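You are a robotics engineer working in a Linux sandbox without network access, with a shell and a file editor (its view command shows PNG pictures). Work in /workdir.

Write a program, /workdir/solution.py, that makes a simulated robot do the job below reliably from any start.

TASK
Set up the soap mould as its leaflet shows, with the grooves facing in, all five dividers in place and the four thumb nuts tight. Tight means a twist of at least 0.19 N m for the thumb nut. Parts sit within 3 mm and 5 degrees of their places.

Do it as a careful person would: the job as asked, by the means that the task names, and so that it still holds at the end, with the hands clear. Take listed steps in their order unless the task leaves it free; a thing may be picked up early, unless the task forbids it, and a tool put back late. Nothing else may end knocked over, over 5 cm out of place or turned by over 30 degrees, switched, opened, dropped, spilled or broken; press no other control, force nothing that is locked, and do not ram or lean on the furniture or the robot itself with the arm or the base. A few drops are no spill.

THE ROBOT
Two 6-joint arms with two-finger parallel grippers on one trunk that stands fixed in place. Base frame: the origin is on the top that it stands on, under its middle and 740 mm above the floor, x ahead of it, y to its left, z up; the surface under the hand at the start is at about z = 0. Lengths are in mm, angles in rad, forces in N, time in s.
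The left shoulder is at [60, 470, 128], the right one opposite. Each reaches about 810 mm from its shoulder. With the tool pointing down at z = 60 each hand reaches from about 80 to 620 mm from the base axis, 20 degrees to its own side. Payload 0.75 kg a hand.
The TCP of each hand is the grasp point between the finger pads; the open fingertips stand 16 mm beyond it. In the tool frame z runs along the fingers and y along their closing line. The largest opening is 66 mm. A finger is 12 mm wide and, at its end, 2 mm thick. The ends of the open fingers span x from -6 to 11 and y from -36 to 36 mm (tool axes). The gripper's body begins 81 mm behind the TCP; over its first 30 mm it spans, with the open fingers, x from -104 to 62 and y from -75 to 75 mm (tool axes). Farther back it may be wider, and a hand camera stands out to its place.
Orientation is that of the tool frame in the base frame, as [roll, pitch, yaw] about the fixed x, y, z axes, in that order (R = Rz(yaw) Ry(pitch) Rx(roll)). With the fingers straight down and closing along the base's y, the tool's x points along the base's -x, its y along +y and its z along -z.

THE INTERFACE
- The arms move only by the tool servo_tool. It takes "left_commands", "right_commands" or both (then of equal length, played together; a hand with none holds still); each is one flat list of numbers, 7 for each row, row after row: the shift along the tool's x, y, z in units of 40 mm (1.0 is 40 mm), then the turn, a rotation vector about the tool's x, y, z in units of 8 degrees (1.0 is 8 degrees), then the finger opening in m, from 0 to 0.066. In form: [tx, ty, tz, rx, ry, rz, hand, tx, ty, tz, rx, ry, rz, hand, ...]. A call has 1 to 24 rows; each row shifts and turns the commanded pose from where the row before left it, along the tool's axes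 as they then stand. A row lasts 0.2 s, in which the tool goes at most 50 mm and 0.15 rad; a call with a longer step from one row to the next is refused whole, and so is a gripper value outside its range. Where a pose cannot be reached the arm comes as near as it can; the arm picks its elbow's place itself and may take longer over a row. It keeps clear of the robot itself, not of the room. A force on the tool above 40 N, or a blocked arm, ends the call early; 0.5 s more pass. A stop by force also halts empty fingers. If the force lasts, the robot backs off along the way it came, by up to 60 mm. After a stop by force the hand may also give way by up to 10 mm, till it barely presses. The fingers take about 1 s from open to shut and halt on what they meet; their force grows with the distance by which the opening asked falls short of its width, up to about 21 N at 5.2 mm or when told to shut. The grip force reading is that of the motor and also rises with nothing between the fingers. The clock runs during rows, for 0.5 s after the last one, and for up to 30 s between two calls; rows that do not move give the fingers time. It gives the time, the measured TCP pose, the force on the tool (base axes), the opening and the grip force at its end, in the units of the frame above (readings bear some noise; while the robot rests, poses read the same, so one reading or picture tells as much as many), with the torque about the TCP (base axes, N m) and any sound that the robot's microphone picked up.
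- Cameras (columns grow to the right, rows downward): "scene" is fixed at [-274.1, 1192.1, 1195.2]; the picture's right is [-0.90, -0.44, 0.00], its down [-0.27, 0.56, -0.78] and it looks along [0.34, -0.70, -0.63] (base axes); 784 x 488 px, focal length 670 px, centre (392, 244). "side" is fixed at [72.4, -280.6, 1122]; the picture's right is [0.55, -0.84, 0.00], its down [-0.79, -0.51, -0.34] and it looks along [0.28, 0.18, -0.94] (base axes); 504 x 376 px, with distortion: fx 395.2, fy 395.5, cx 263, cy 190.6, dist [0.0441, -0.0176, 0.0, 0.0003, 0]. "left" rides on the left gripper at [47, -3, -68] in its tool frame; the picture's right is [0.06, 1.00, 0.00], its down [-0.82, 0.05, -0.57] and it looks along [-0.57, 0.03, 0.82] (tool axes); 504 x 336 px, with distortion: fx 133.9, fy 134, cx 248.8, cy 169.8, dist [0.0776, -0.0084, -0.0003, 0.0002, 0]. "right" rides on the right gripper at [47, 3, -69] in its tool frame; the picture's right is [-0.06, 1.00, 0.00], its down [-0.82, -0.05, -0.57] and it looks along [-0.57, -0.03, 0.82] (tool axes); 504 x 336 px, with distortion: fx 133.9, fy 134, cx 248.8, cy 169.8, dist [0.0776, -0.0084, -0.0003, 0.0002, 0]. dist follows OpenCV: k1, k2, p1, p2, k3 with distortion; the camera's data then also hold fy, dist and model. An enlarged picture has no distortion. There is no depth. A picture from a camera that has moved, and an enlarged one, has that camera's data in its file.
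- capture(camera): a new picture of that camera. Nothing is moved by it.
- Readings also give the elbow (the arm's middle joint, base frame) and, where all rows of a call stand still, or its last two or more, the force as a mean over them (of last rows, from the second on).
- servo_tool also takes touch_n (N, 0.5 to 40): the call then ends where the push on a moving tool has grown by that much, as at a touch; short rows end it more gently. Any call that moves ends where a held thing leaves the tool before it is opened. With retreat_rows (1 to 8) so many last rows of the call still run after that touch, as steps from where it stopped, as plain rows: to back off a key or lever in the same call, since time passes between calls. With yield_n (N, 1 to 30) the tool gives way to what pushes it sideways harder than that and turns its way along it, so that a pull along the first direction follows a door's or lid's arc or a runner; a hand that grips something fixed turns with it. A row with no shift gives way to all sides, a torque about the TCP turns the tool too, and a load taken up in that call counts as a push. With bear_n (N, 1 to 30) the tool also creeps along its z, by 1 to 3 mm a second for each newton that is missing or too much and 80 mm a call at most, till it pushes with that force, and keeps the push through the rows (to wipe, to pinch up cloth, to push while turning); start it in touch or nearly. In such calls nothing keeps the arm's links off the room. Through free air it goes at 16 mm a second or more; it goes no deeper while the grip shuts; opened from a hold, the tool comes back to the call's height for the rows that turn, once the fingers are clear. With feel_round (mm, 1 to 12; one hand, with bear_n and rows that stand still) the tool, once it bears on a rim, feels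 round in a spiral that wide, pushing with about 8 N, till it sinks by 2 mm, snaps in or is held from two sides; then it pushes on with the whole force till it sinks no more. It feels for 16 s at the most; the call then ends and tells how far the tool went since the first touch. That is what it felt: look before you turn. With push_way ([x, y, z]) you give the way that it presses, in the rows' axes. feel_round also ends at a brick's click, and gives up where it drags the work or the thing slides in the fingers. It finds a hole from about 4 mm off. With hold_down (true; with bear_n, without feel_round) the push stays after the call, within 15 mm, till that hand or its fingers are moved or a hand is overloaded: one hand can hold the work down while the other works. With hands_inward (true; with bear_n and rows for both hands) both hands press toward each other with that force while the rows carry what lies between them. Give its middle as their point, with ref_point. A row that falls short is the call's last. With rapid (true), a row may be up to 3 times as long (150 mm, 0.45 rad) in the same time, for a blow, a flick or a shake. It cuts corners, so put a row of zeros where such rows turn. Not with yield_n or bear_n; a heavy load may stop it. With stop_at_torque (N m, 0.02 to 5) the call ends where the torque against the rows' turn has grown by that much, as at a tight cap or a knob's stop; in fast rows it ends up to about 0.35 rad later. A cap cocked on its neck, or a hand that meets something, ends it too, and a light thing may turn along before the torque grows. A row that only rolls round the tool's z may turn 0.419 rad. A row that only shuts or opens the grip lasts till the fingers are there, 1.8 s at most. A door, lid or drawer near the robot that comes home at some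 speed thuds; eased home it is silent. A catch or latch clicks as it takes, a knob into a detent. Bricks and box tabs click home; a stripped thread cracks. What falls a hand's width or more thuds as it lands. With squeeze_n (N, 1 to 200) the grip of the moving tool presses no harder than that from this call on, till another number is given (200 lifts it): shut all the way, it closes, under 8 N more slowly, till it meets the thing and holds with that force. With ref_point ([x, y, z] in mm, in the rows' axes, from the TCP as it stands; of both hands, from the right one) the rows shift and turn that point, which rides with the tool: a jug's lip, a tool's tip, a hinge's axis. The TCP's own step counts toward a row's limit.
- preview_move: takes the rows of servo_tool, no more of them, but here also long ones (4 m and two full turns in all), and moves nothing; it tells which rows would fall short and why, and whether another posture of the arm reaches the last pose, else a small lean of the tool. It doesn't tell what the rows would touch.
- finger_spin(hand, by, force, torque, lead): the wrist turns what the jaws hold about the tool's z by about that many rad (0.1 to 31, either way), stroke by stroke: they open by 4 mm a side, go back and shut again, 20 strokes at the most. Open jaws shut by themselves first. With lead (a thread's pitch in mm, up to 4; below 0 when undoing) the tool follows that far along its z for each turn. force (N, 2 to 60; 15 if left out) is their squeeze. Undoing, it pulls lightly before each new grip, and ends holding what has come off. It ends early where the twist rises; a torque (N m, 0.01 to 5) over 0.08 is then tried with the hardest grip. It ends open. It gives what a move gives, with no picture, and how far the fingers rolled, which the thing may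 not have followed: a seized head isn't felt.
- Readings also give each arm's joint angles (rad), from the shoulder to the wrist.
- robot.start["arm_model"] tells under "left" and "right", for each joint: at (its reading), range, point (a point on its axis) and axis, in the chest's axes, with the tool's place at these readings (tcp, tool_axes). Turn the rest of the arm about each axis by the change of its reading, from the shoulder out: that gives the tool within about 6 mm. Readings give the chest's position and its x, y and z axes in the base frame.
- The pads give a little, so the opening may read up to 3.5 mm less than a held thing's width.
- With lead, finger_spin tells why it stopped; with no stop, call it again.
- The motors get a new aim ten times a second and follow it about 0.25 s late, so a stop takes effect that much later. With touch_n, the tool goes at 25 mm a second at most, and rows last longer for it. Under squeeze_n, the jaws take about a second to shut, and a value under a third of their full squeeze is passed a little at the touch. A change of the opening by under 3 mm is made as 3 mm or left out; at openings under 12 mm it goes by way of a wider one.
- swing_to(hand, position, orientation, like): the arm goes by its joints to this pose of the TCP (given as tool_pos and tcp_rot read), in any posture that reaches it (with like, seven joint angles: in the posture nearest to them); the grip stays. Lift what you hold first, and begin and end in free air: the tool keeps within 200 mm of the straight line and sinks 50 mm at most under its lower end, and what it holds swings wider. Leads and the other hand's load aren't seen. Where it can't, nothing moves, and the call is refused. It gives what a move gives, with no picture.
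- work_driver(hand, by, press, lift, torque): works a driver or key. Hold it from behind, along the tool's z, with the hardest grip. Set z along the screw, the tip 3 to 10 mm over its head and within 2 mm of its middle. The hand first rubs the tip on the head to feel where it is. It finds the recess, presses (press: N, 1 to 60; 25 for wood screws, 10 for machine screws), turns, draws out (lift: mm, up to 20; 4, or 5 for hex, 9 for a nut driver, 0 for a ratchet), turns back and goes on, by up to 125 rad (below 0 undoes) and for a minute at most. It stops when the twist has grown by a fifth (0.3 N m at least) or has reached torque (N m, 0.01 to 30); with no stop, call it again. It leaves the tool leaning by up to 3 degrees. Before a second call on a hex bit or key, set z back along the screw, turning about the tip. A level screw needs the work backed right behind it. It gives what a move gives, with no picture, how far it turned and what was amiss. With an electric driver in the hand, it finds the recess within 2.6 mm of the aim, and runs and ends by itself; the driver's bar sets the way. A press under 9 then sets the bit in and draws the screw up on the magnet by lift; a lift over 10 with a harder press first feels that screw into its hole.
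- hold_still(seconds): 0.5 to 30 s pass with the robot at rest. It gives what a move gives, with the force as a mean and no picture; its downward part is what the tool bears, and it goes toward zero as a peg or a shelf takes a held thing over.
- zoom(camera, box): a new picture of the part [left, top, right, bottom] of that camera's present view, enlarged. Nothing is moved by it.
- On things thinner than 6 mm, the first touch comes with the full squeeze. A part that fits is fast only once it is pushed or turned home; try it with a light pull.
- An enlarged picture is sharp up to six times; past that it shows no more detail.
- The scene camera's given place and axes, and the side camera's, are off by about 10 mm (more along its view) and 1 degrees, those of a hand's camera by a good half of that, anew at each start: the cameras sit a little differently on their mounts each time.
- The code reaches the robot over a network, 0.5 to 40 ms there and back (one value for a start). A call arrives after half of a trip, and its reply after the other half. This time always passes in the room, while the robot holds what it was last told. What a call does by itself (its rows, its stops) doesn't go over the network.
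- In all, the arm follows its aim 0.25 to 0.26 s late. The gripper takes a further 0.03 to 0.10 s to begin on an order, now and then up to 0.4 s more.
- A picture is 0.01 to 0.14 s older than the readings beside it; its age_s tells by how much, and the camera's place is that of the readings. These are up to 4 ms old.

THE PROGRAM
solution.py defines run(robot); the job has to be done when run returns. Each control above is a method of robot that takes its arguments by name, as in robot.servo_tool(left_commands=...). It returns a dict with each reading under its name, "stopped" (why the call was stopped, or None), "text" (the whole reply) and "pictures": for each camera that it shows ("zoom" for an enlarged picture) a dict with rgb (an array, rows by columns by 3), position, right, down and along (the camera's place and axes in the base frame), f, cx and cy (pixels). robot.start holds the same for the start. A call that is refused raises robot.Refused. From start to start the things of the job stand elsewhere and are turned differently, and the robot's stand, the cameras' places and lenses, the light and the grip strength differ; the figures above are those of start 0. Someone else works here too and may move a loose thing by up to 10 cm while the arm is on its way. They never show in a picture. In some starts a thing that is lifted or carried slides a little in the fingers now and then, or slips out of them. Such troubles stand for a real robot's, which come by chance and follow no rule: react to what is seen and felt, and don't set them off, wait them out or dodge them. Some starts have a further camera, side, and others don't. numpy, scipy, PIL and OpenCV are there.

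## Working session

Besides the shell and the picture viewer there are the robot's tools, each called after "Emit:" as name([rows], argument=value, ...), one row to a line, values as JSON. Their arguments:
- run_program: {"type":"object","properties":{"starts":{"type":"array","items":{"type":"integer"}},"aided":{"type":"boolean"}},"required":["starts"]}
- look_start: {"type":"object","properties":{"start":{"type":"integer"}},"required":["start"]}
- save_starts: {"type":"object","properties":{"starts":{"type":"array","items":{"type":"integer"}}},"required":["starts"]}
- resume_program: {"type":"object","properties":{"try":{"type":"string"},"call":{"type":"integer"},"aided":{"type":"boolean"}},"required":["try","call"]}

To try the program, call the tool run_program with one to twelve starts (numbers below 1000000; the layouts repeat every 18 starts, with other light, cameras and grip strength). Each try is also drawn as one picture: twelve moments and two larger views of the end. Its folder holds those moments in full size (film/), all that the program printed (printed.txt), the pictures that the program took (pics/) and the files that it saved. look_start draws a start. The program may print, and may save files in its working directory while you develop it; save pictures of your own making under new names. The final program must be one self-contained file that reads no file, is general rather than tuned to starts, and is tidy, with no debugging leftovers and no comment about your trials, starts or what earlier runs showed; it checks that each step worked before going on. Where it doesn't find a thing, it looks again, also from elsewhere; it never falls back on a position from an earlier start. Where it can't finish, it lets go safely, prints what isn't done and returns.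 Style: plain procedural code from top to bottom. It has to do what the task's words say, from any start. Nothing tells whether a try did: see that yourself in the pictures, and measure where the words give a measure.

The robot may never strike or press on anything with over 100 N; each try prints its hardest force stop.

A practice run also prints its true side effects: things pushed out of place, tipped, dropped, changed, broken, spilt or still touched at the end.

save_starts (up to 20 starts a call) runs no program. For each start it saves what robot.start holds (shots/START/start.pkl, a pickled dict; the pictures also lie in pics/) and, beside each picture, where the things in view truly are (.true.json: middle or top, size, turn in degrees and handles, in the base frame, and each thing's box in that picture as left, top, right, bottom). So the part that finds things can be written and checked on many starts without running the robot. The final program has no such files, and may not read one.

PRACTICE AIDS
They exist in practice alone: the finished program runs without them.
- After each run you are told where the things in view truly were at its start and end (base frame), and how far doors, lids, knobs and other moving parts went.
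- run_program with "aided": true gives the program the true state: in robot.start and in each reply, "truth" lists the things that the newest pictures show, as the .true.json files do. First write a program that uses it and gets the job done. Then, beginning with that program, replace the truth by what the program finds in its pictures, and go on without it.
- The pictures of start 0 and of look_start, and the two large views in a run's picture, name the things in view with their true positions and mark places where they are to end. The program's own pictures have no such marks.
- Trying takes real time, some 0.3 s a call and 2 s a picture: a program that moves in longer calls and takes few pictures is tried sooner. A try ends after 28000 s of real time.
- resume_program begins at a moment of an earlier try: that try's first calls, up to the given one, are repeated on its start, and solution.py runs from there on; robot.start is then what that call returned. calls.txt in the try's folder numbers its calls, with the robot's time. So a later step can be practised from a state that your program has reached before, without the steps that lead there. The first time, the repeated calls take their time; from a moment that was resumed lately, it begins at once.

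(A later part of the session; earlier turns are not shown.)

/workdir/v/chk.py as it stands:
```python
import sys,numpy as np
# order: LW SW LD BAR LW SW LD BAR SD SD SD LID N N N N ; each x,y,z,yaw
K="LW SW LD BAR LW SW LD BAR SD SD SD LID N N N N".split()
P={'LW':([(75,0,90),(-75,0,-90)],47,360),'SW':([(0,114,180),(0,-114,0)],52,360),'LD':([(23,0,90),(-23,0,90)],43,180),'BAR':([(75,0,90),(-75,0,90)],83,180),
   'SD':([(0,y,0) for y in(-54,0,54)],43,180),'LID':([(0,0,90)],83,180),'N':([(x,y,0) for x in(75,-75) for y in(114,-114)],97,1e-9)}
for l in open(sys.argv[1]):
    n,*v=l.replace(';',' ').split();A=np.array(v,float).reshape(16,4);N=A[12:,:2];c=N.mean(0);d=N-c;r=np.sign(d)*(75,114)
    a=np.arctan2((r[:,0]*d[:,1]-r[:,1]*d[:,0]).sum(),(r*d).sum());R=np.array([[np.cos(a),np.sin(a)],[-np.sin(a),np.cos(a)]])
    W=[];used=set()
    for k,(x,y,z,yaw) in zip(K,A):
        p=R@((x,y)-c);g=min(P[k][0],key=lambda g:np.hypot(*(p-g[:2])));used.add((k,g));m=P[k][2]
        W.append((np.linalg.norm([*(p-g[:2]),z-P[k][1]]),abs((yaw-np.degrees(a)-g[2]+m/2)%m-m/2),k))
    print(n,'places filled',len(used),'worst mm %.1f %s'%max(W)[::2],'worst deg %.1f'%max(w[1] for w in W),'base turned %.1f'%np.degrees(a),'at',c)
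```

Emit:
run_program(starts=[200,201,202,203,204,205,206,207,208], aided=false)

```text
start 200: the program ran to its end; ended at 2559 s after 2351 calls; force stops 0; side effects: none; picture: runs/045_start200/film.png
truly, at the start (base frame, mm): long mould wall middle [460.0, -5.0, 30.0], turned -90.0 degrees; short mould wall middle [303.0, -183.0, 35.0], turned -180.0 degrees; long divider middle [460.0, -305.0, 26.0], turned -90.0 degrees; clamp bar middle [395.0, 409.0, 16.0], turned 91.0 degrees; long mould wall middle [508.0, -34.0, 30.0], turned -91.0 degrees; short mould wall middle [241.0, -237.0, 35.0], turned -166.0 degrees; long divider middle [518.0, -305.0, 26.0], turned -90.0 degrees; clamp bar middle [475.0, 290.0, 16.0], turned -90.0 degrees; short divider middle [310.0, -295.0, 26.0], turned 0.0 degrees; short divider middle [310.0, -347.0, 26.0], turned 0.0 degrees; short divider middle [310.0, -399.0, 26.0], turned 0.0 degrees; mould lid middle [212.0, 275.0, 32.0], turned -66.0 degrees; thumb nut middle [522.0, 313.0, 18.0], turned 75.0 degrees; thumb nut middle [576.0, 390.0, 10.0], turned 161.0 degrees; thumb nut middle [578.0, 262.0, 13.0], turned -91.0 degrees; thumb nut middle [544.0, 151.0, 18.0], turned 138.0 degrees
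truly, at the end (base frame, mm): long mould wall middle [233.0, -4.0, 47.0], turned -90.0 degrees; short mould wall middle [307.0, 110.0, 52.0], turned -180.0 degrees; long divider middle [285.0, -4.0, 43.0], turned -90.0 degrees; clamp bar middle [384.0, -5.0, 83.0], turned 90.0 degrees; long mould wall middle [384.0, -4.0, 47.0], turned 90.0 degrees; short mould wall middle [308.0, -120.0, 52.0], turned 0.0 degrees; long divider middle [331.0, -4.0, 43.0], turned -90.0 degrees; clamp bar middle [233.0, -5.0, 83.0], turned 90.0 degrees; short divider middle [308.0, -59.0, 43.0], turned 0.0 degrees; short divider middle [308.0, 50.0, 43.0], turned 0.0 degrees; short divider middle [308.0, -5.0, 43.0], turned 0.0 degrees; mould lid middle [308.0, -4.0, 83.0], turned -90.0 degrees; thumb nut middle [233.0, 109.0, 97.0], turned 149.0 degrees; thumb nut middle [384.0, -119.0, 97.0], turned -55.0 degrees; thumb nut middle [234.0, -119.0, 97.0], turned -80.0 degrees; thumb nut middle [383.0, 109.0, 97.0], turned 172.0 degrees
The mould is set up.
Twists of the nuts, N m: 0.38 0.30 0.29 0.35

start 201: the program ran to its end; ended at 1998 s after 1680 calls; force stops 0; side effects: none; picture: runs/045_start201/film.png
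truly, at the start (base frame, mm): long mould wall middle [460.0, -5.0, 30.0], turned -90.0 degrees; short mould wall middle [319.0, -183.0, 35.0], turned 176.0 degrees; long divider middle [460.0, -305.0, 26.0], turned -90.0 degrees; clamp bar middle [248.0, 194.0, 16.0], turned -159.0 degrees; long mould wall middle [518.0, -5.0, 30.0], turned 90.0 degrees; short mould wall middle [345.0, -479.0, 13.0], turned -7.0 degrees; long divider middle [518.0, -305.0, 26.0], turned -90.0 degrees; clamp bar middle [461.0, 293.0, 16.0], turned -90.0 degrees; short divider middle [310.0, -295.0, 26.0], turned 0.0 degrees; short divider middle [310.0, -347.0, 26.0], turned 0.0 degrees; short divider middle [310.0, -399.0, 26.0], turned 0.0 degrees; mould lid middle [288.0, 367.0, 32.0], turned -180.0 degrees; thumb nut middle [530.0, 380.0, 18.0], turned -90.0 degrees; thumb nut middle [550.0, 318.0, 18.0], turned 127.0 degrees; thumb nut middle [562.0, 444.0, 10.0], turned 163.0 degrees; thumb nut middle [545.0, 202.0, 18.0], turned -176.0 degrees
truly, at the end (base frame, mm): long mould wall middle [236.0, -4.0, 47.0], turned -90.0 degrees; short mould wall middle [311.0, -119.0, 52.0], turned 0.0 degrees; long divider middle [289.0, -4.0, 43.0], turned -90.0 degrees; clamp bar middle [236.0, -4.0, 83.0], turned 90.0 degrees; long mould wall middle [387.0, -5.0, 47.0], turned 90.0 degrees; short mould wall middle [312.0, 111.0, 52.0], turned -180.0 degrees; long divider middle [335.0, -4.0, 43.0], turned -90.0 degrees; clamp bar middle [387.0, -5.0, 83.0], turned 90.0 degrees; short divider middle [312.0, -4.0, 43.0], turned 0.0 degrees; short divider middle [311.0, -58.0, 43.0], turned 0.0 degrees; short divider middle [313.0, 50.0, 43.0], turned 180.0 degrees; mould lid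 middle [312.0, -3.0, 83.0], turned -90.0 degrees; thumb nut middle [236.0, 110.0, 97.0], turned 50.0 degrees; thumb nut middle [386.0, 110.0, 97.0], turned -65.0 degrees; thumb nut middle [387.0, -118.0, 97.0], turned 149.0 degrees; thumb nut middle [237.0, -118.0, 97.0], turned -85.0 degrees
The mould is set up.
Twists of the nuts, N m: 0.29 0.33 0.38 0.30

start 202: the program ran to its end; ended at 2015 s after 1721 calls; force stops 0; side effects: none; picture: runs/045_start202/film.png
truly, at the start (base frame, mm): long mould wall middle [460.0, -105.0, 30.0], turned -90.0 degrees; short mould wall middle [240.0, -271.0, 35.0], turned 0.0 degrees; long divider middle [460.0, -405.0, 26.0], turned -90.0 degrees; clamp bar middle [425.0, 190.0, 16.0], turned -90.0 degrees; long mould wall middle [518.0, -105.0, 30.0], turned 90.0 degrees; short mould wall middle [220.0, -318.0, 35.0], turned -1.0 degrees; long divider middle [518.0, -405.0, 26.0], turned -90.0 degrees; clamp bar middle [475.0, 190.0, 16.0], turned -90.0 degrees; short divider middle [310.0, -395.0, 26.0], turned 0.0 degrees; short divider middle [310.0, -447.0, 26.0], turned 0.0 degrees; short divider middle [310.0, -499.0, 26.0], turned 0.0 degrees; mould lid middle [227.0, 219.0, 32.0], turned 155.0 degrees; thumb nut middle [439.0, 345.0, 10.0], turned 26.0 degrees; thumb nut middle [544.0, 272.0, 18.0], turned 11.0 degrees; thumb nut middle [583.0, 179.0, 8.0], turned 46.0 degrees; thumb nut middle [525.0, 59.0, 18.0], turned 125.0 degrees
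truly, at the end (base frame, mm): long mould wall middle [233.0, -104.0, 47.0], turned -90.0 degrees; short mould wall middle [308.0, 10.0, 52.0], turned 180.0 degrees; long divider middle [285.0, -104.0, 43.0], turned -90.0 degrees; clamp bar middle [383.0, -105.0, 83.0], turned 90.0 degrees; long mould wall middle [384.0, -105.0, 47.0], turned 90.0 degrees; short mould wall middle [308.0, -220.0, 52.0], turned 0.0 degrees; long divider middle [331.0, -104.0, 43.0], turned -90.0 degrees; clamp bar middle [233.0, -106.0, 83.0], turned 90.0 degrees; short divider middle [308.0, -159.0, 43.0], turned 0.0 degrees; short divider middle [309.0, -50.0, 43.0], turned 0.0 degrees; short divider middle [308.0, -105.0, 43.0], turned 0.0 degrees; mould lid middle [308.0, -106.0, 83.0], turned -90.0 degrees; thumb nut middle [384.0, 9.0, 97.0], turned 71.0 degrees; thumb nut middle [234.0, 9.0, 97.0], turned 171.0 degrees; thumb nut middle [233.0, -219.0, 97.0], turned 38.0 degrees; thumb nut middle [383.0, -219.0, 97.0], turned -102.0 degrees
The mould is set up.
Twists of the nuts, N m: 0.30 0.33 0.29 0.32

start 203: the program ran to its end; ended at 2049 s after 1734 calls; force stops 0; side effects: none; picture: runs/045_start203/film.png
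truly, at the start (base frame, mm): long mould wall middle [460.0, -105.0, 30.0], turned -90.0 degrees; short mould wall middle [303.0, -283.0, 35.0], turned -180.0 degrees; long divider middle [460.0, -405.0, 26.0], turned -90.0 degrees; clamp bar middle [425.0, 190.0, 16.0], turned -90.0 degrees; long mould wall middle [518.0, -105.0, 30.0], turned 90.0 degrees; short mould wall middle [303.0, -333.0, 35.0], turned 0.0 degrees; long divider middle [518.0, -405.0, 26.0], turned -90.0 degrees; clamp bar middle [475.0, 190.0, 16.0], turned -90.0 degrees; short divider middle [310.0, -395.0, 26.0], turned 0.0 degrees; short divider middle [310.0, -447.0, 26.0], turned 0.0 degrees; short divider middle [310.0, -499.0, 26.0], turned 0.0 degrees; mould lid middle [253.0, 274.0, 32.0], turned 123.0 degrees; thumb nut middle [576.0, 296.0, 11.0], turned 111.0 degrees; thumb nut middle [555.0, 243.0, 18.0], turned -73.0 degrees; thumb nut middle [380.0, 93.0, 18.0], turned 170.0 degrees; thumb nut middle [542.0, 63.0, 18.0], turned 159.0 degrees
truly, at the end (base frame, mm): long mould wall middle [386.0, -103.0, 47.0], turned 89.0 degrees; short mould wall middle [312.0, 13.0, 52.0], turned 179.0 degrees; long divider middle [287.0, -101.0, 43.0], turned 89.0 degrees; clamp bar middle [236.0, -101.0, 83.0], turned -91.0 degrees; long mould wall middle [235.0, -100.0, 47.0], turned -91.0 degrees; short mould wall middle [308.0, -216.0, 52.0], turned -1.0 degrees; long divider middle [333.0, -102.0, 43.0], turned -91.0 degrees; clamp bar middle [385.0, -104.0, 83.0], turned -91.0 degrees; short divider middle [309.0, -156.0, 43.0], turned -1.0 degrees; short divider middle [312.0, -47.0, 43.0], turned 179.0 degrees; short divider middle [310.0, -102.0, 43.0], turned 179.0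 degrees; mould lid middle [310.0, -103.0, 83.0], turned 89.0 degrees; thumb nut middle [233.0, -214.0, 97.0], turned -167.0 degrees; thumb nut middle [387.0, 11.0, 97.0], turned 168.0 degrees; thumb nut middle [237.0, 14.0, 97.0], turned 70.0 degrees; thumb nut middle [382.0, -217.0, 97.0], turned 53.0 degrees
The mould is set up.
Twists of the nuts, N m: 0.37 0.38 0.38 0.38

start 204: the program ran to its end; ended at 2071 s after 1708 calls; force stops 0; side effects: none; picture: runs/045_start204/film.png
truly, at the start (base frame, mm): long mould wall middle [460.0, -5.0, 30.0], turned -90.0 degrees; short mould wall middle [303.0, -183.0, 35.0], turned -180.0 degrees; long divider middle [460.0, -305.0, 26.0], turned -90.0 degrees; clamp bar middle [425.0, 290.0, 16.0], turned -90.0 degrees; long mould wall middle [518.0, -5.0, 30.0], turned 90.0 degrees; short mould wall middle [303.0, -233.0, 35.0], turned 0.0 degrees; long divider middle [518.0, -305.0, 26.0], turned -90.0 degrees; clamp bar middle [475.0, 290.0, 16.0], turned -90.0 degrees; short divider middle [310.0, -295.0, 26.0], turned 0.0 degrees; short divider middle [310.0, -347.0, 26.0], turned 0.0 degrees; short divider middle [310.0, -399.0, 26.0], turned 0.0 degrees; mould lid middle [218.0, 284.0, 32.0], turned 59.0 degrees; thumb nut middle [552.0, 444.0, 12.0], turned 38.0 degrees; thumb nut middle [532.0, 387.0, 18.0], turned 136.0 degrees; thumb nut middle [546.0, 282.0, 18.0], turned 20.0 degrees; thumb nut middle [546.0, 176.0, 18.0], turned -150.0 degrees
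truly, at the end (base frame, mm): long mould wall middle [231.0, 3.0, 47.0], turned -93.0 degrees; short mould wall middle [300.0, -115.0, 52.0], turned -3.0 degrees; long divider middle [284.0, 0.0, 43.0], turned -93.0 degrees; clamp bar middle [381.0, -5.0, 83.0], turned -93.0 degrees; long mould wall middle [382.0, -5.0, 47.0], turned 87.0 degrees; short mould wall middle [313.0, 114.0, 52.0], turned 177.0 degrees; long divider middle [330.0, -2.0, 43.0], turned -93.0 degrees; clamp bar middle [231.0, 4.0, 83.0], turned 87.0 degrees; short divider middle [304.0, -55.0, 43.0], turned -3.0 degrees; short divider middle [310.0, 53.0, 43.0], turned 177.0 degrees; short divider middle [307.0, -1.0, 43.0], turned -3.0 degrees; mould lid middle [307.0, 0.0, 83.0], turned 87.0 degrees; thumb nut middle [226.0, -111.0, 97.0], turned -135.0 degrees; thumb nut middle [237.0, 117.0, 97.0], turned -132.0 degrees; thumb nut middle [387.0, 110.0, 97.0], turned 96.0 degrees; thumb nut middle [376.0, -118.0, 97.0], turned -42.0 degrees
The mould is set up.
Twists of the nuts, N m: 0.44 0.27 0.28 0.35

start 205: the program ran to its end; ended at 1903 s after 1641 calls; force stops 0; side effects: none; picture: runs/045_start205/film.png
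truly, at the start (base frame, mm): long mould wall middle [460.0, -55.0, 30.0], turned -90.0 degrees; short mould wall middle [303.0, -233.0, 35.0], turned -180.0 degrees; long divider middle [460.0, -355.0, 26.0], turned -90.0 degrees; clamp bar middle [425.0, 240.0, 16.0], turned -90.0 degrees; long mould wall middle [536.0, -43.0, 30.0], turned 88.0 degrees; short mould wall middle [303.0, -283.0, 35.0], turned 0.0 degrees; long divider middle [518.0, -355.0, 26.0], turned -90.0 degrees; clamp bar middle [475.0, 240.0, 16.0], turned -90.0 degrees; short divider middle [310.0, -345.0, 26.0], turned 0.0 degrees; short divider middle [310.0, -397.0, 26.0], turned 0.0 degrees; short divider middle [310.0, -449.0, 26.0], turned 0.0 degrees; mould lid middle [262.0, 303.0, 32.0], turned -114.0 degrees; thumb nut middle [513.0, 292.0, 18.0], turned 26.0 degrees; thumb nut middle [302.0, 138.0, 18.0], turned 157.0 degrees; thumb nut middle [557.0, 201.0, 18.0], turned 100.0 degrees; thumb nut middle [530.0, 150.0, 18.0], turned -90.0 degrees
truly, at the end (base frame, mm): long mould wall middle [234.0, -53.0, 47.0], turned -92.0 degrees; short mould wall middle [306.0, -170.0, 52.0], turned -2.0 degrees; long divider middle [286.0, -55.0, 43.0], turned -92.0 degrees; clamp bar middle [234.0, -52.0, 83.0], turned -92.0 degrees; long mould wall middle [385.0, -59.0, 47.0], turned 88.0 degrees; short mould wall middle [313.0, 59.0, 52.0], turned 178.0 degrees; long divider middle [332.0, -57.0, 43.0], turned -92.0 degrees; clamp bar middle [384.0, -59.0, 83.0], turned -92.0 degrees; short divider middle [307.0, -110.0, 43.0], turned -2.0 degrees; short divider middle [309.0, -56.0, 43.0], turned -2.0 degrees; short divider middle [311.0, -2.0, 43.0], turned -2.0 degrees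; mould lid middle [311.0, -56.0, 83.0], turned -92.0 degrees; thumb nut middle [238.0, 61.0, 97.0], turned 140.0 degrees; thumb nut middle [388.0, 56.0, 97.0], turned 113.0 degrees; thumb nut middle [230.0, -167.0, 97.0], turned 102.0 degrees; thumb nut middle [380.0, -172.0, 97.0], turned 89.0 degrees
The mould is set up.
Twists of the nuts, N m: 0.30 0.28 0.33 0.28

start 206: the program ran to its end; ended at 2243 s after 1824 calls; force stops 0; side effects: none; picture: runs/045_start206/film.png
truly, at the start (base frame, mm): long mould wall middle [460.0, -5.0, 30.0], turned -90.0 degrees; short mould wall middle [303.0, -183.0, 35.0], turned 180.0 degrees; long divider middle [460.0, -305.0, 26.0], turned -90.0 degrees; clamp bar middle [425.0, 290.0, 16.0], turned -90.0 degrees; long mould wall middle [496.0, -15.0, 30.0], turned 89.0 degrees; short mould wall middle [342.0, -255.0, 35.0], turned 2.0 degrees; long divider middle [518.0, -305.0, 26.0], turned -90.0 degrees; clamp bar middle [475.0, 290.0, 16.0], turned -90.0 degrees; short divider middle [310.0, -295.0, 26.0], turned 0.0 degrees; short divider middle [310.0, -347.0, 26.0], turned 0.0 degrees; short divider middle [310.0, -399.0, 26.0], turned 0.0 degrees; mould lid middle [259.0, 317.0, 32.0], turned -131.0 degrees; thumb nut middle [564.0, 459.0, 8.0], turned -106.0 degrees; thumb nut middle [563.0, 316.0, 18.0], turned 3.0 degrees; thumb nut middle [530.0, 260.0, 18.0], turned -90.0 degrees; thumb nut middle [538.0, 114.0, 18.0], turned -176.0 degrees
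truly, at the end (base frame, mm): long mould wall middle [234.0, -3.0, 47.0], turned -92.0 degrees; short mould wall middle [305.0, -120.0, 52.0], turned -2.0 degrees; long divider middle [333.0, -7.0, 43.0], turned -92.0 degrees; clamp bar middle [384.0, -9.0, 83.0], turned -92.0 degrees; long mould wall middle [384.0, -9.0, 47.0], turned 88.0 degrees; short mould wall middle [314.0, 109.0, 52.0], turned 178.0 degrees; long divider middle [287.0, -5.0, 43.0], turned -92.0 degrees; clamp bar middle [233.0, -2.0, 83.0], turned 88.0 degrees; short divider middle [307.0, -60.0, 43.0], turned -2.0 degrees; short divider middle [309.0, -6.0, 43.0], turned -2.0 degrees; short divider middle [312.0, 48.0, 43.0], turned 178.0 degrees; mould lid middle [308.0, -5.0, 83.0], turned 88.0 degrees; thumb nut middle [238.0, 111.0, 97.0], turned -85.0 degrees; thumb nut middle [380.0, -122.0, 97.0], turned -125.0 degrees; thumb nut middle [388.0, 105.0, 97.0], turned 65.0 degrees; thumb nut middle [230.0, -117.0, 97.0], turned -24.0 degrees
A lid slipped out of the fingers.
Looking for a lid again.
A lid slipped out of the fingers.
Looking for a lid again.
Looking for a bar again.
The mould is set up.
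Twists of the nuts, N m: 0.30 0.32 0.26 0.27

start 207: the program ran to its end; ended at 1927 s after 1640 calls; force stops 0; side effects: none; picture: runs/045_start207/film.png
truly, at the start (base frame, mm): long mould wall middle [460.0, -105.0, 30.0], turned -90.0 degrees; short mould wall middle [303.0, -283.0, 35.0], turned 180.0 degrees; long divider middle [460.0, -405.0, 26.0], turned -90.0 degrees; clamp bar middle [425.0, 190.0, 16.0], turned -90.0 degrees; long mould wall middle [518.0, -105.0, 30.0], turned 90.0 degrees; short mould wall middle [211.0, -387.0, 35.0], turned -87.0 degrees; long divider middle [518.0, -405.0, 26.0], turned -90.0 degrees; clamp bar middle [475.0, 190.0, 16.0], turned -90.0 degrees; short divider middle [310.0, -395.0, 26.0], turned 0.0 degrees; short divider middle [310.0, -447.0, 26.0], turned 0.0 degrees; short divider middle [310.0, -499.0, 26.0], turned 0.0 degrees; mould lid middle [237.0, 180.0, 32.0], turned 149.0 degrees; thumb nut middle [426.0, 345.0, 10.0], turned -22.0 degrees; thumb nut middle [557.0, 326.0, 18.0], turned 92.0 degrees; thumb nut middle [536.0, 265.0, 18.0], turned 14.0 degrees; thumb nut middle [532.0, 73.0, 18.0], turned 155.0 degrees
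truly, at the end (base frame, mm): long mould wall middle [231.0, -102.0, 47.0], turned -91.0 degrees; short mould wall middle [308.0, 12.0, 52.0], turned 179.0 degrees; long divider middle [284.0, -103.0, 43.0], turned -91.0 degrees; clamp bar middle [382.0, -105.0, 83.0], turned -91.0 degrees; long mould wall middle [382.0, -104.0, 47.0], turned 89.0 degrees; short mould wall middle [305.0, -217.0, 52.0], turned -1.0 degrees; long divider middle [330.0, -104.0, 43.0], turned -91.0 degrees; clamp bar middle [232.0, -102.0, 83.0], turned -91.0 degrees; short divider middle [306.0, -157.0, 43.0], turned -1.0 degrees; short divider middle [306.0, -103.0, 43.0], turned 179.0 degrees; short divider middle [308.0, -49.0, 43.0], turned -1.0 degrees; mould lid middle [307.0, -103.0, 83.0], turned 89.0 degrees; thumb nut middle [380.0, -218.0, 97.0], turned -57.0 degrees; thumb nut middle [233.0, 12.0, 97.0], turned 152.0 degrees; thumb nut middle [383.0, 10.0, 97.0], turned 132.0 degrees; thumb nut middle [230.0, -216.0, 97.0], turned 123.0 degrees
The mould is set up.
Twists of the nuts, N m: 0.31 0.46 0.36 0.29

start 208: the program ran to its end; ended at 2173 s after 1803 calls; force stops 0; side effects: none; picture: runs/045_start208/film.png
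truly, at the start (base frame, mm): long mould wall middle [460.0, -5.0, 30.0], turned -90.0 degrees; short mould wall middle [303.0, -183.0, 35.0], turned -180.0 degrees; long divider middle [460.0, -305.0, 26.0], turned -90.0 degrees; clamp bar middle [425.0, 290.0, 16.0], turned -90.0 degrees; long mould wall middle [518.0, -5.0, 30.0], turned 90.0 degrees; short mould wall middle [303.0, -233.0, 35.0], turned 0.0 degrees; long divider middle [518.0, -305.0, 26.0], turned -90.0 degrees; clamp bar middle [475.0, 290.0, 16.0], turned -90.0 degrees; short divider middle [310.0, -295.0, 26.0], turned 0.0 degrees; short divider middle [310.0, -347.0, 26.0], turned 0.0 degrees; short divider middle [310.0, -399.0, 26.0], turned 0.0 degrees; mould lid middle [254.0, 266.0, 32.0], turned 28.0 degrees; thumb nut middle [459.0, 452.0, 13.0], turned 2.0 degrees; thumb nut middle [545.0, 379.0, 18.0], turned -141.0 degrees; thumb nut middle [564.0, 258.0, 18.0], turned 78.0 degrees; thumb nut middle [543.0, 189.0, 18.0], turned 116.0 degrees
truly, at the end (base frame, mm): long mould wall middle [227.0, -5.0, 47.0], turned -94.0 degrees; short mould wall middle [310.0, 105.0, 52.0], turned 176.0 degrees; long divider middle [280.0, -7.0, 43.0], turned -94.0 degrees; clamp bar middle [377.0, -15.0, 83.0], turned -94.0 degrees; long mould wall middle [378.0, -14.0, 47.0], turned 86.0 degrees; short mould wall middle [295.0, -124.0, 52.0], turned -4.0 degrees; long divider middle [325.0, -10.0, 43.0], turned -94.0 degrees; clamp bar middle [227.0, -4.0, 83.0], turned 86.0 degrees; short divider middle [298.0, -63.0, 43.0], turned 176.0 degrees; short divider middle [302.0, -9.0, 43.0], turned -4.0 degrees; short divider middle [306.0, 45.0, 43.0], turned -3.0 degrees; mould lid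 middle [301.0, -9.0, 83.0], turned -94.0 degrees; thumb nut middle [220.0, -118.0, 97.0], turned 101.0 degrees; thumb nut middle [385.0, 99.0, 97.0], turned -97.0 degrees; thumb nut middle [235.0, 110.0, 97.0], turned 20.0 degrees; thumb nut middle [369.0, -128.0, 97.0], turned 150.0 degrees
A lid slipped out of the fingers.
Looking for a lid again.
The mould is set up.
Twists of the nuts, N m: 0.39 0.30 0.30 0.44
```

```bash
cd /workdir && cat > v/e045.txt <<'E'
200 233 -4 47 -90;307 110 52 -180;285 -4 43 -90;384 -5 83 90;384 -4 47 90;308 -120 52 0;331 -4 43 -90;233 -5 83 90;308 -59 43 0;308 50 43 0;308 -5 43 0;308 -4 83 -90;233 109 97 0;384 -119 97 0;234 -119 97 0;383 109 97 0
201 236 -4 47 -90;311 -119 52 0;289 -4 43 -90;236 -4 83 90;387 -5 47 90;312 111 52 -180;335 -4 43 -90;387 -5 83 90;312 -4 43 0;311 -58 43 0;313 50 43 180;312 -3 83 -90;236 110 97 0;386 110 97 0;387 -118 97 0;237 -118 97 0
202 233 -104 47 -90;308 10 52 180;285 -104 43 -90;383 -105 83 90;384 -105 47 90;308 -220 52 0;331 -104 43 -90;233 -106 83 90;308 -159 43 0;309 -50 43 0;308 -105 43 0;308 -106 83 -90;384 9 97 0;234 9 97 0;233 -219 97 0;383 -219 97 0
203 386 -103 47 89;312 13 52 179;287 -101 43 89;236 -101 83 -91;235 -100 47 -91;308 -216 52 -1;333 -102 43 -91;385 -104 83 -91;309 -156 43 -1;312 -47 43 179;310 -102 43 179;310 -103 83 89;233 -214 97 0;387 11 97 0;237 14 97 0;382 -217 97 0
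204 231 3 47 -93;300 -115 52 -3;284 0 43 -93;381 -5 83 -93;382 -5 47 87;313 114 52 177;330 -2 43 -93;231 4 83 87;304 -55 43 -3;310 53 43 177;307 -1 43 -3;307 0 83 87;226 -111 97 0;237 117 97 0;387 110 97 0;376 -118 97 0
205 234 -53 47 -92;306 -170 52 -2;286 -55 43 -92;234 -52 83 -92;385 -59 47 88;313 59 52 178;332 -57 43 -92;384 -59 83 -92;307 -110 43 -2;309 -56 43 -2;311 -2 43 -2;311 -56 83 -92;238 61 97 0;388 56 97 0;230 -167 97 0;380 -172 97 0
206 234 -3 47 -92;305 -120 52 -2;333 -7 43 -92;384 -9 83 -92;384 -9 47 88;314 109 52 178;287 -5 43 -92;233 -2 83 88;307 -60 43 -2;309 -6 43 -2;312 48 43 178;308 -5 83 88;238 111 97 0;380 -122 97 0;388 105 97 0;230 -117 97 0
207 231 -102 47 -91;308 12 52 179;284 -103 43 -91;382 -105 83 -91;382 -104 47 89;305 -217 52 -1;330 -104 43 -91;232 -102 83 -91;306 -157 43 -1;306 -103 43 179;308 -49 43 -1;307 -103 83 89;380 -218 97 0;233 12 97 0;383 10 97 0;230 -216 97 0
208 227 -5 47 -94;310 105 52 176;280 -7 43 -94;377 -15 83 -94;378 -14 47 86;295 -124 52 -4;325 -10 43 -94;227 -4 83 86;298 -63 43 176;302 -9 43 -4;306 45 43 -3;301 -9 83 -94;220 -118 97 0;385 99 97 0;235 110 97 0;369 -128 97 0
E
python v/chk.py v/e045.txt; cat runs/045_start206/printed.txt | head -20
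```

```text
200 places filled 16 worst mm 1.5 SW worst deg 0.2 base turned 0.2 at [308.5  -5. ]
201 places filled 16 worst mm 1.7 SD worst deg 0.2 base turned 0.2 at [311.5  -4. ]
202 places filled 16 worst mm 1.3 BAR worst deg 0.2 base turned -0.2 at [ 308.5 -105. ]
203 places filled 16 worst mm 1.6 BAR worst deg 0.1 base turned -1.1 at [ 309.75 -101.5 ]
204 places filled 16 worst mm 1.2 SW worst deg 0.3 base turned -2.7 at [306.5  -0.5]
205 places filled 16 worst mm 2.1 LID worst deg 0.0 base turned -2.0 at [309.  -55.5]
206 places filled 16 worst mm 1.5 BAR worst deg 0.0 base turned -2.0 at [309.    -5.75]
207 places filled 16 worst mm 1.1 BAR worst deg 0.2 base turned -0.8 at [ 306.5 -103. ]
208 places filled 16 worst mm 1.3 LID worst deg 0.9 base turned -3.9 at [302.25  -9.25]
A lid slipped out of the fingers.
Looking for a lid again.
A lid slipped out of the fingers.
Looking for a lid again.
Looking for a bar again.
The mould is set up.
Twists of the nuts, N m: 0.30 0.32 0.26 0.27
```

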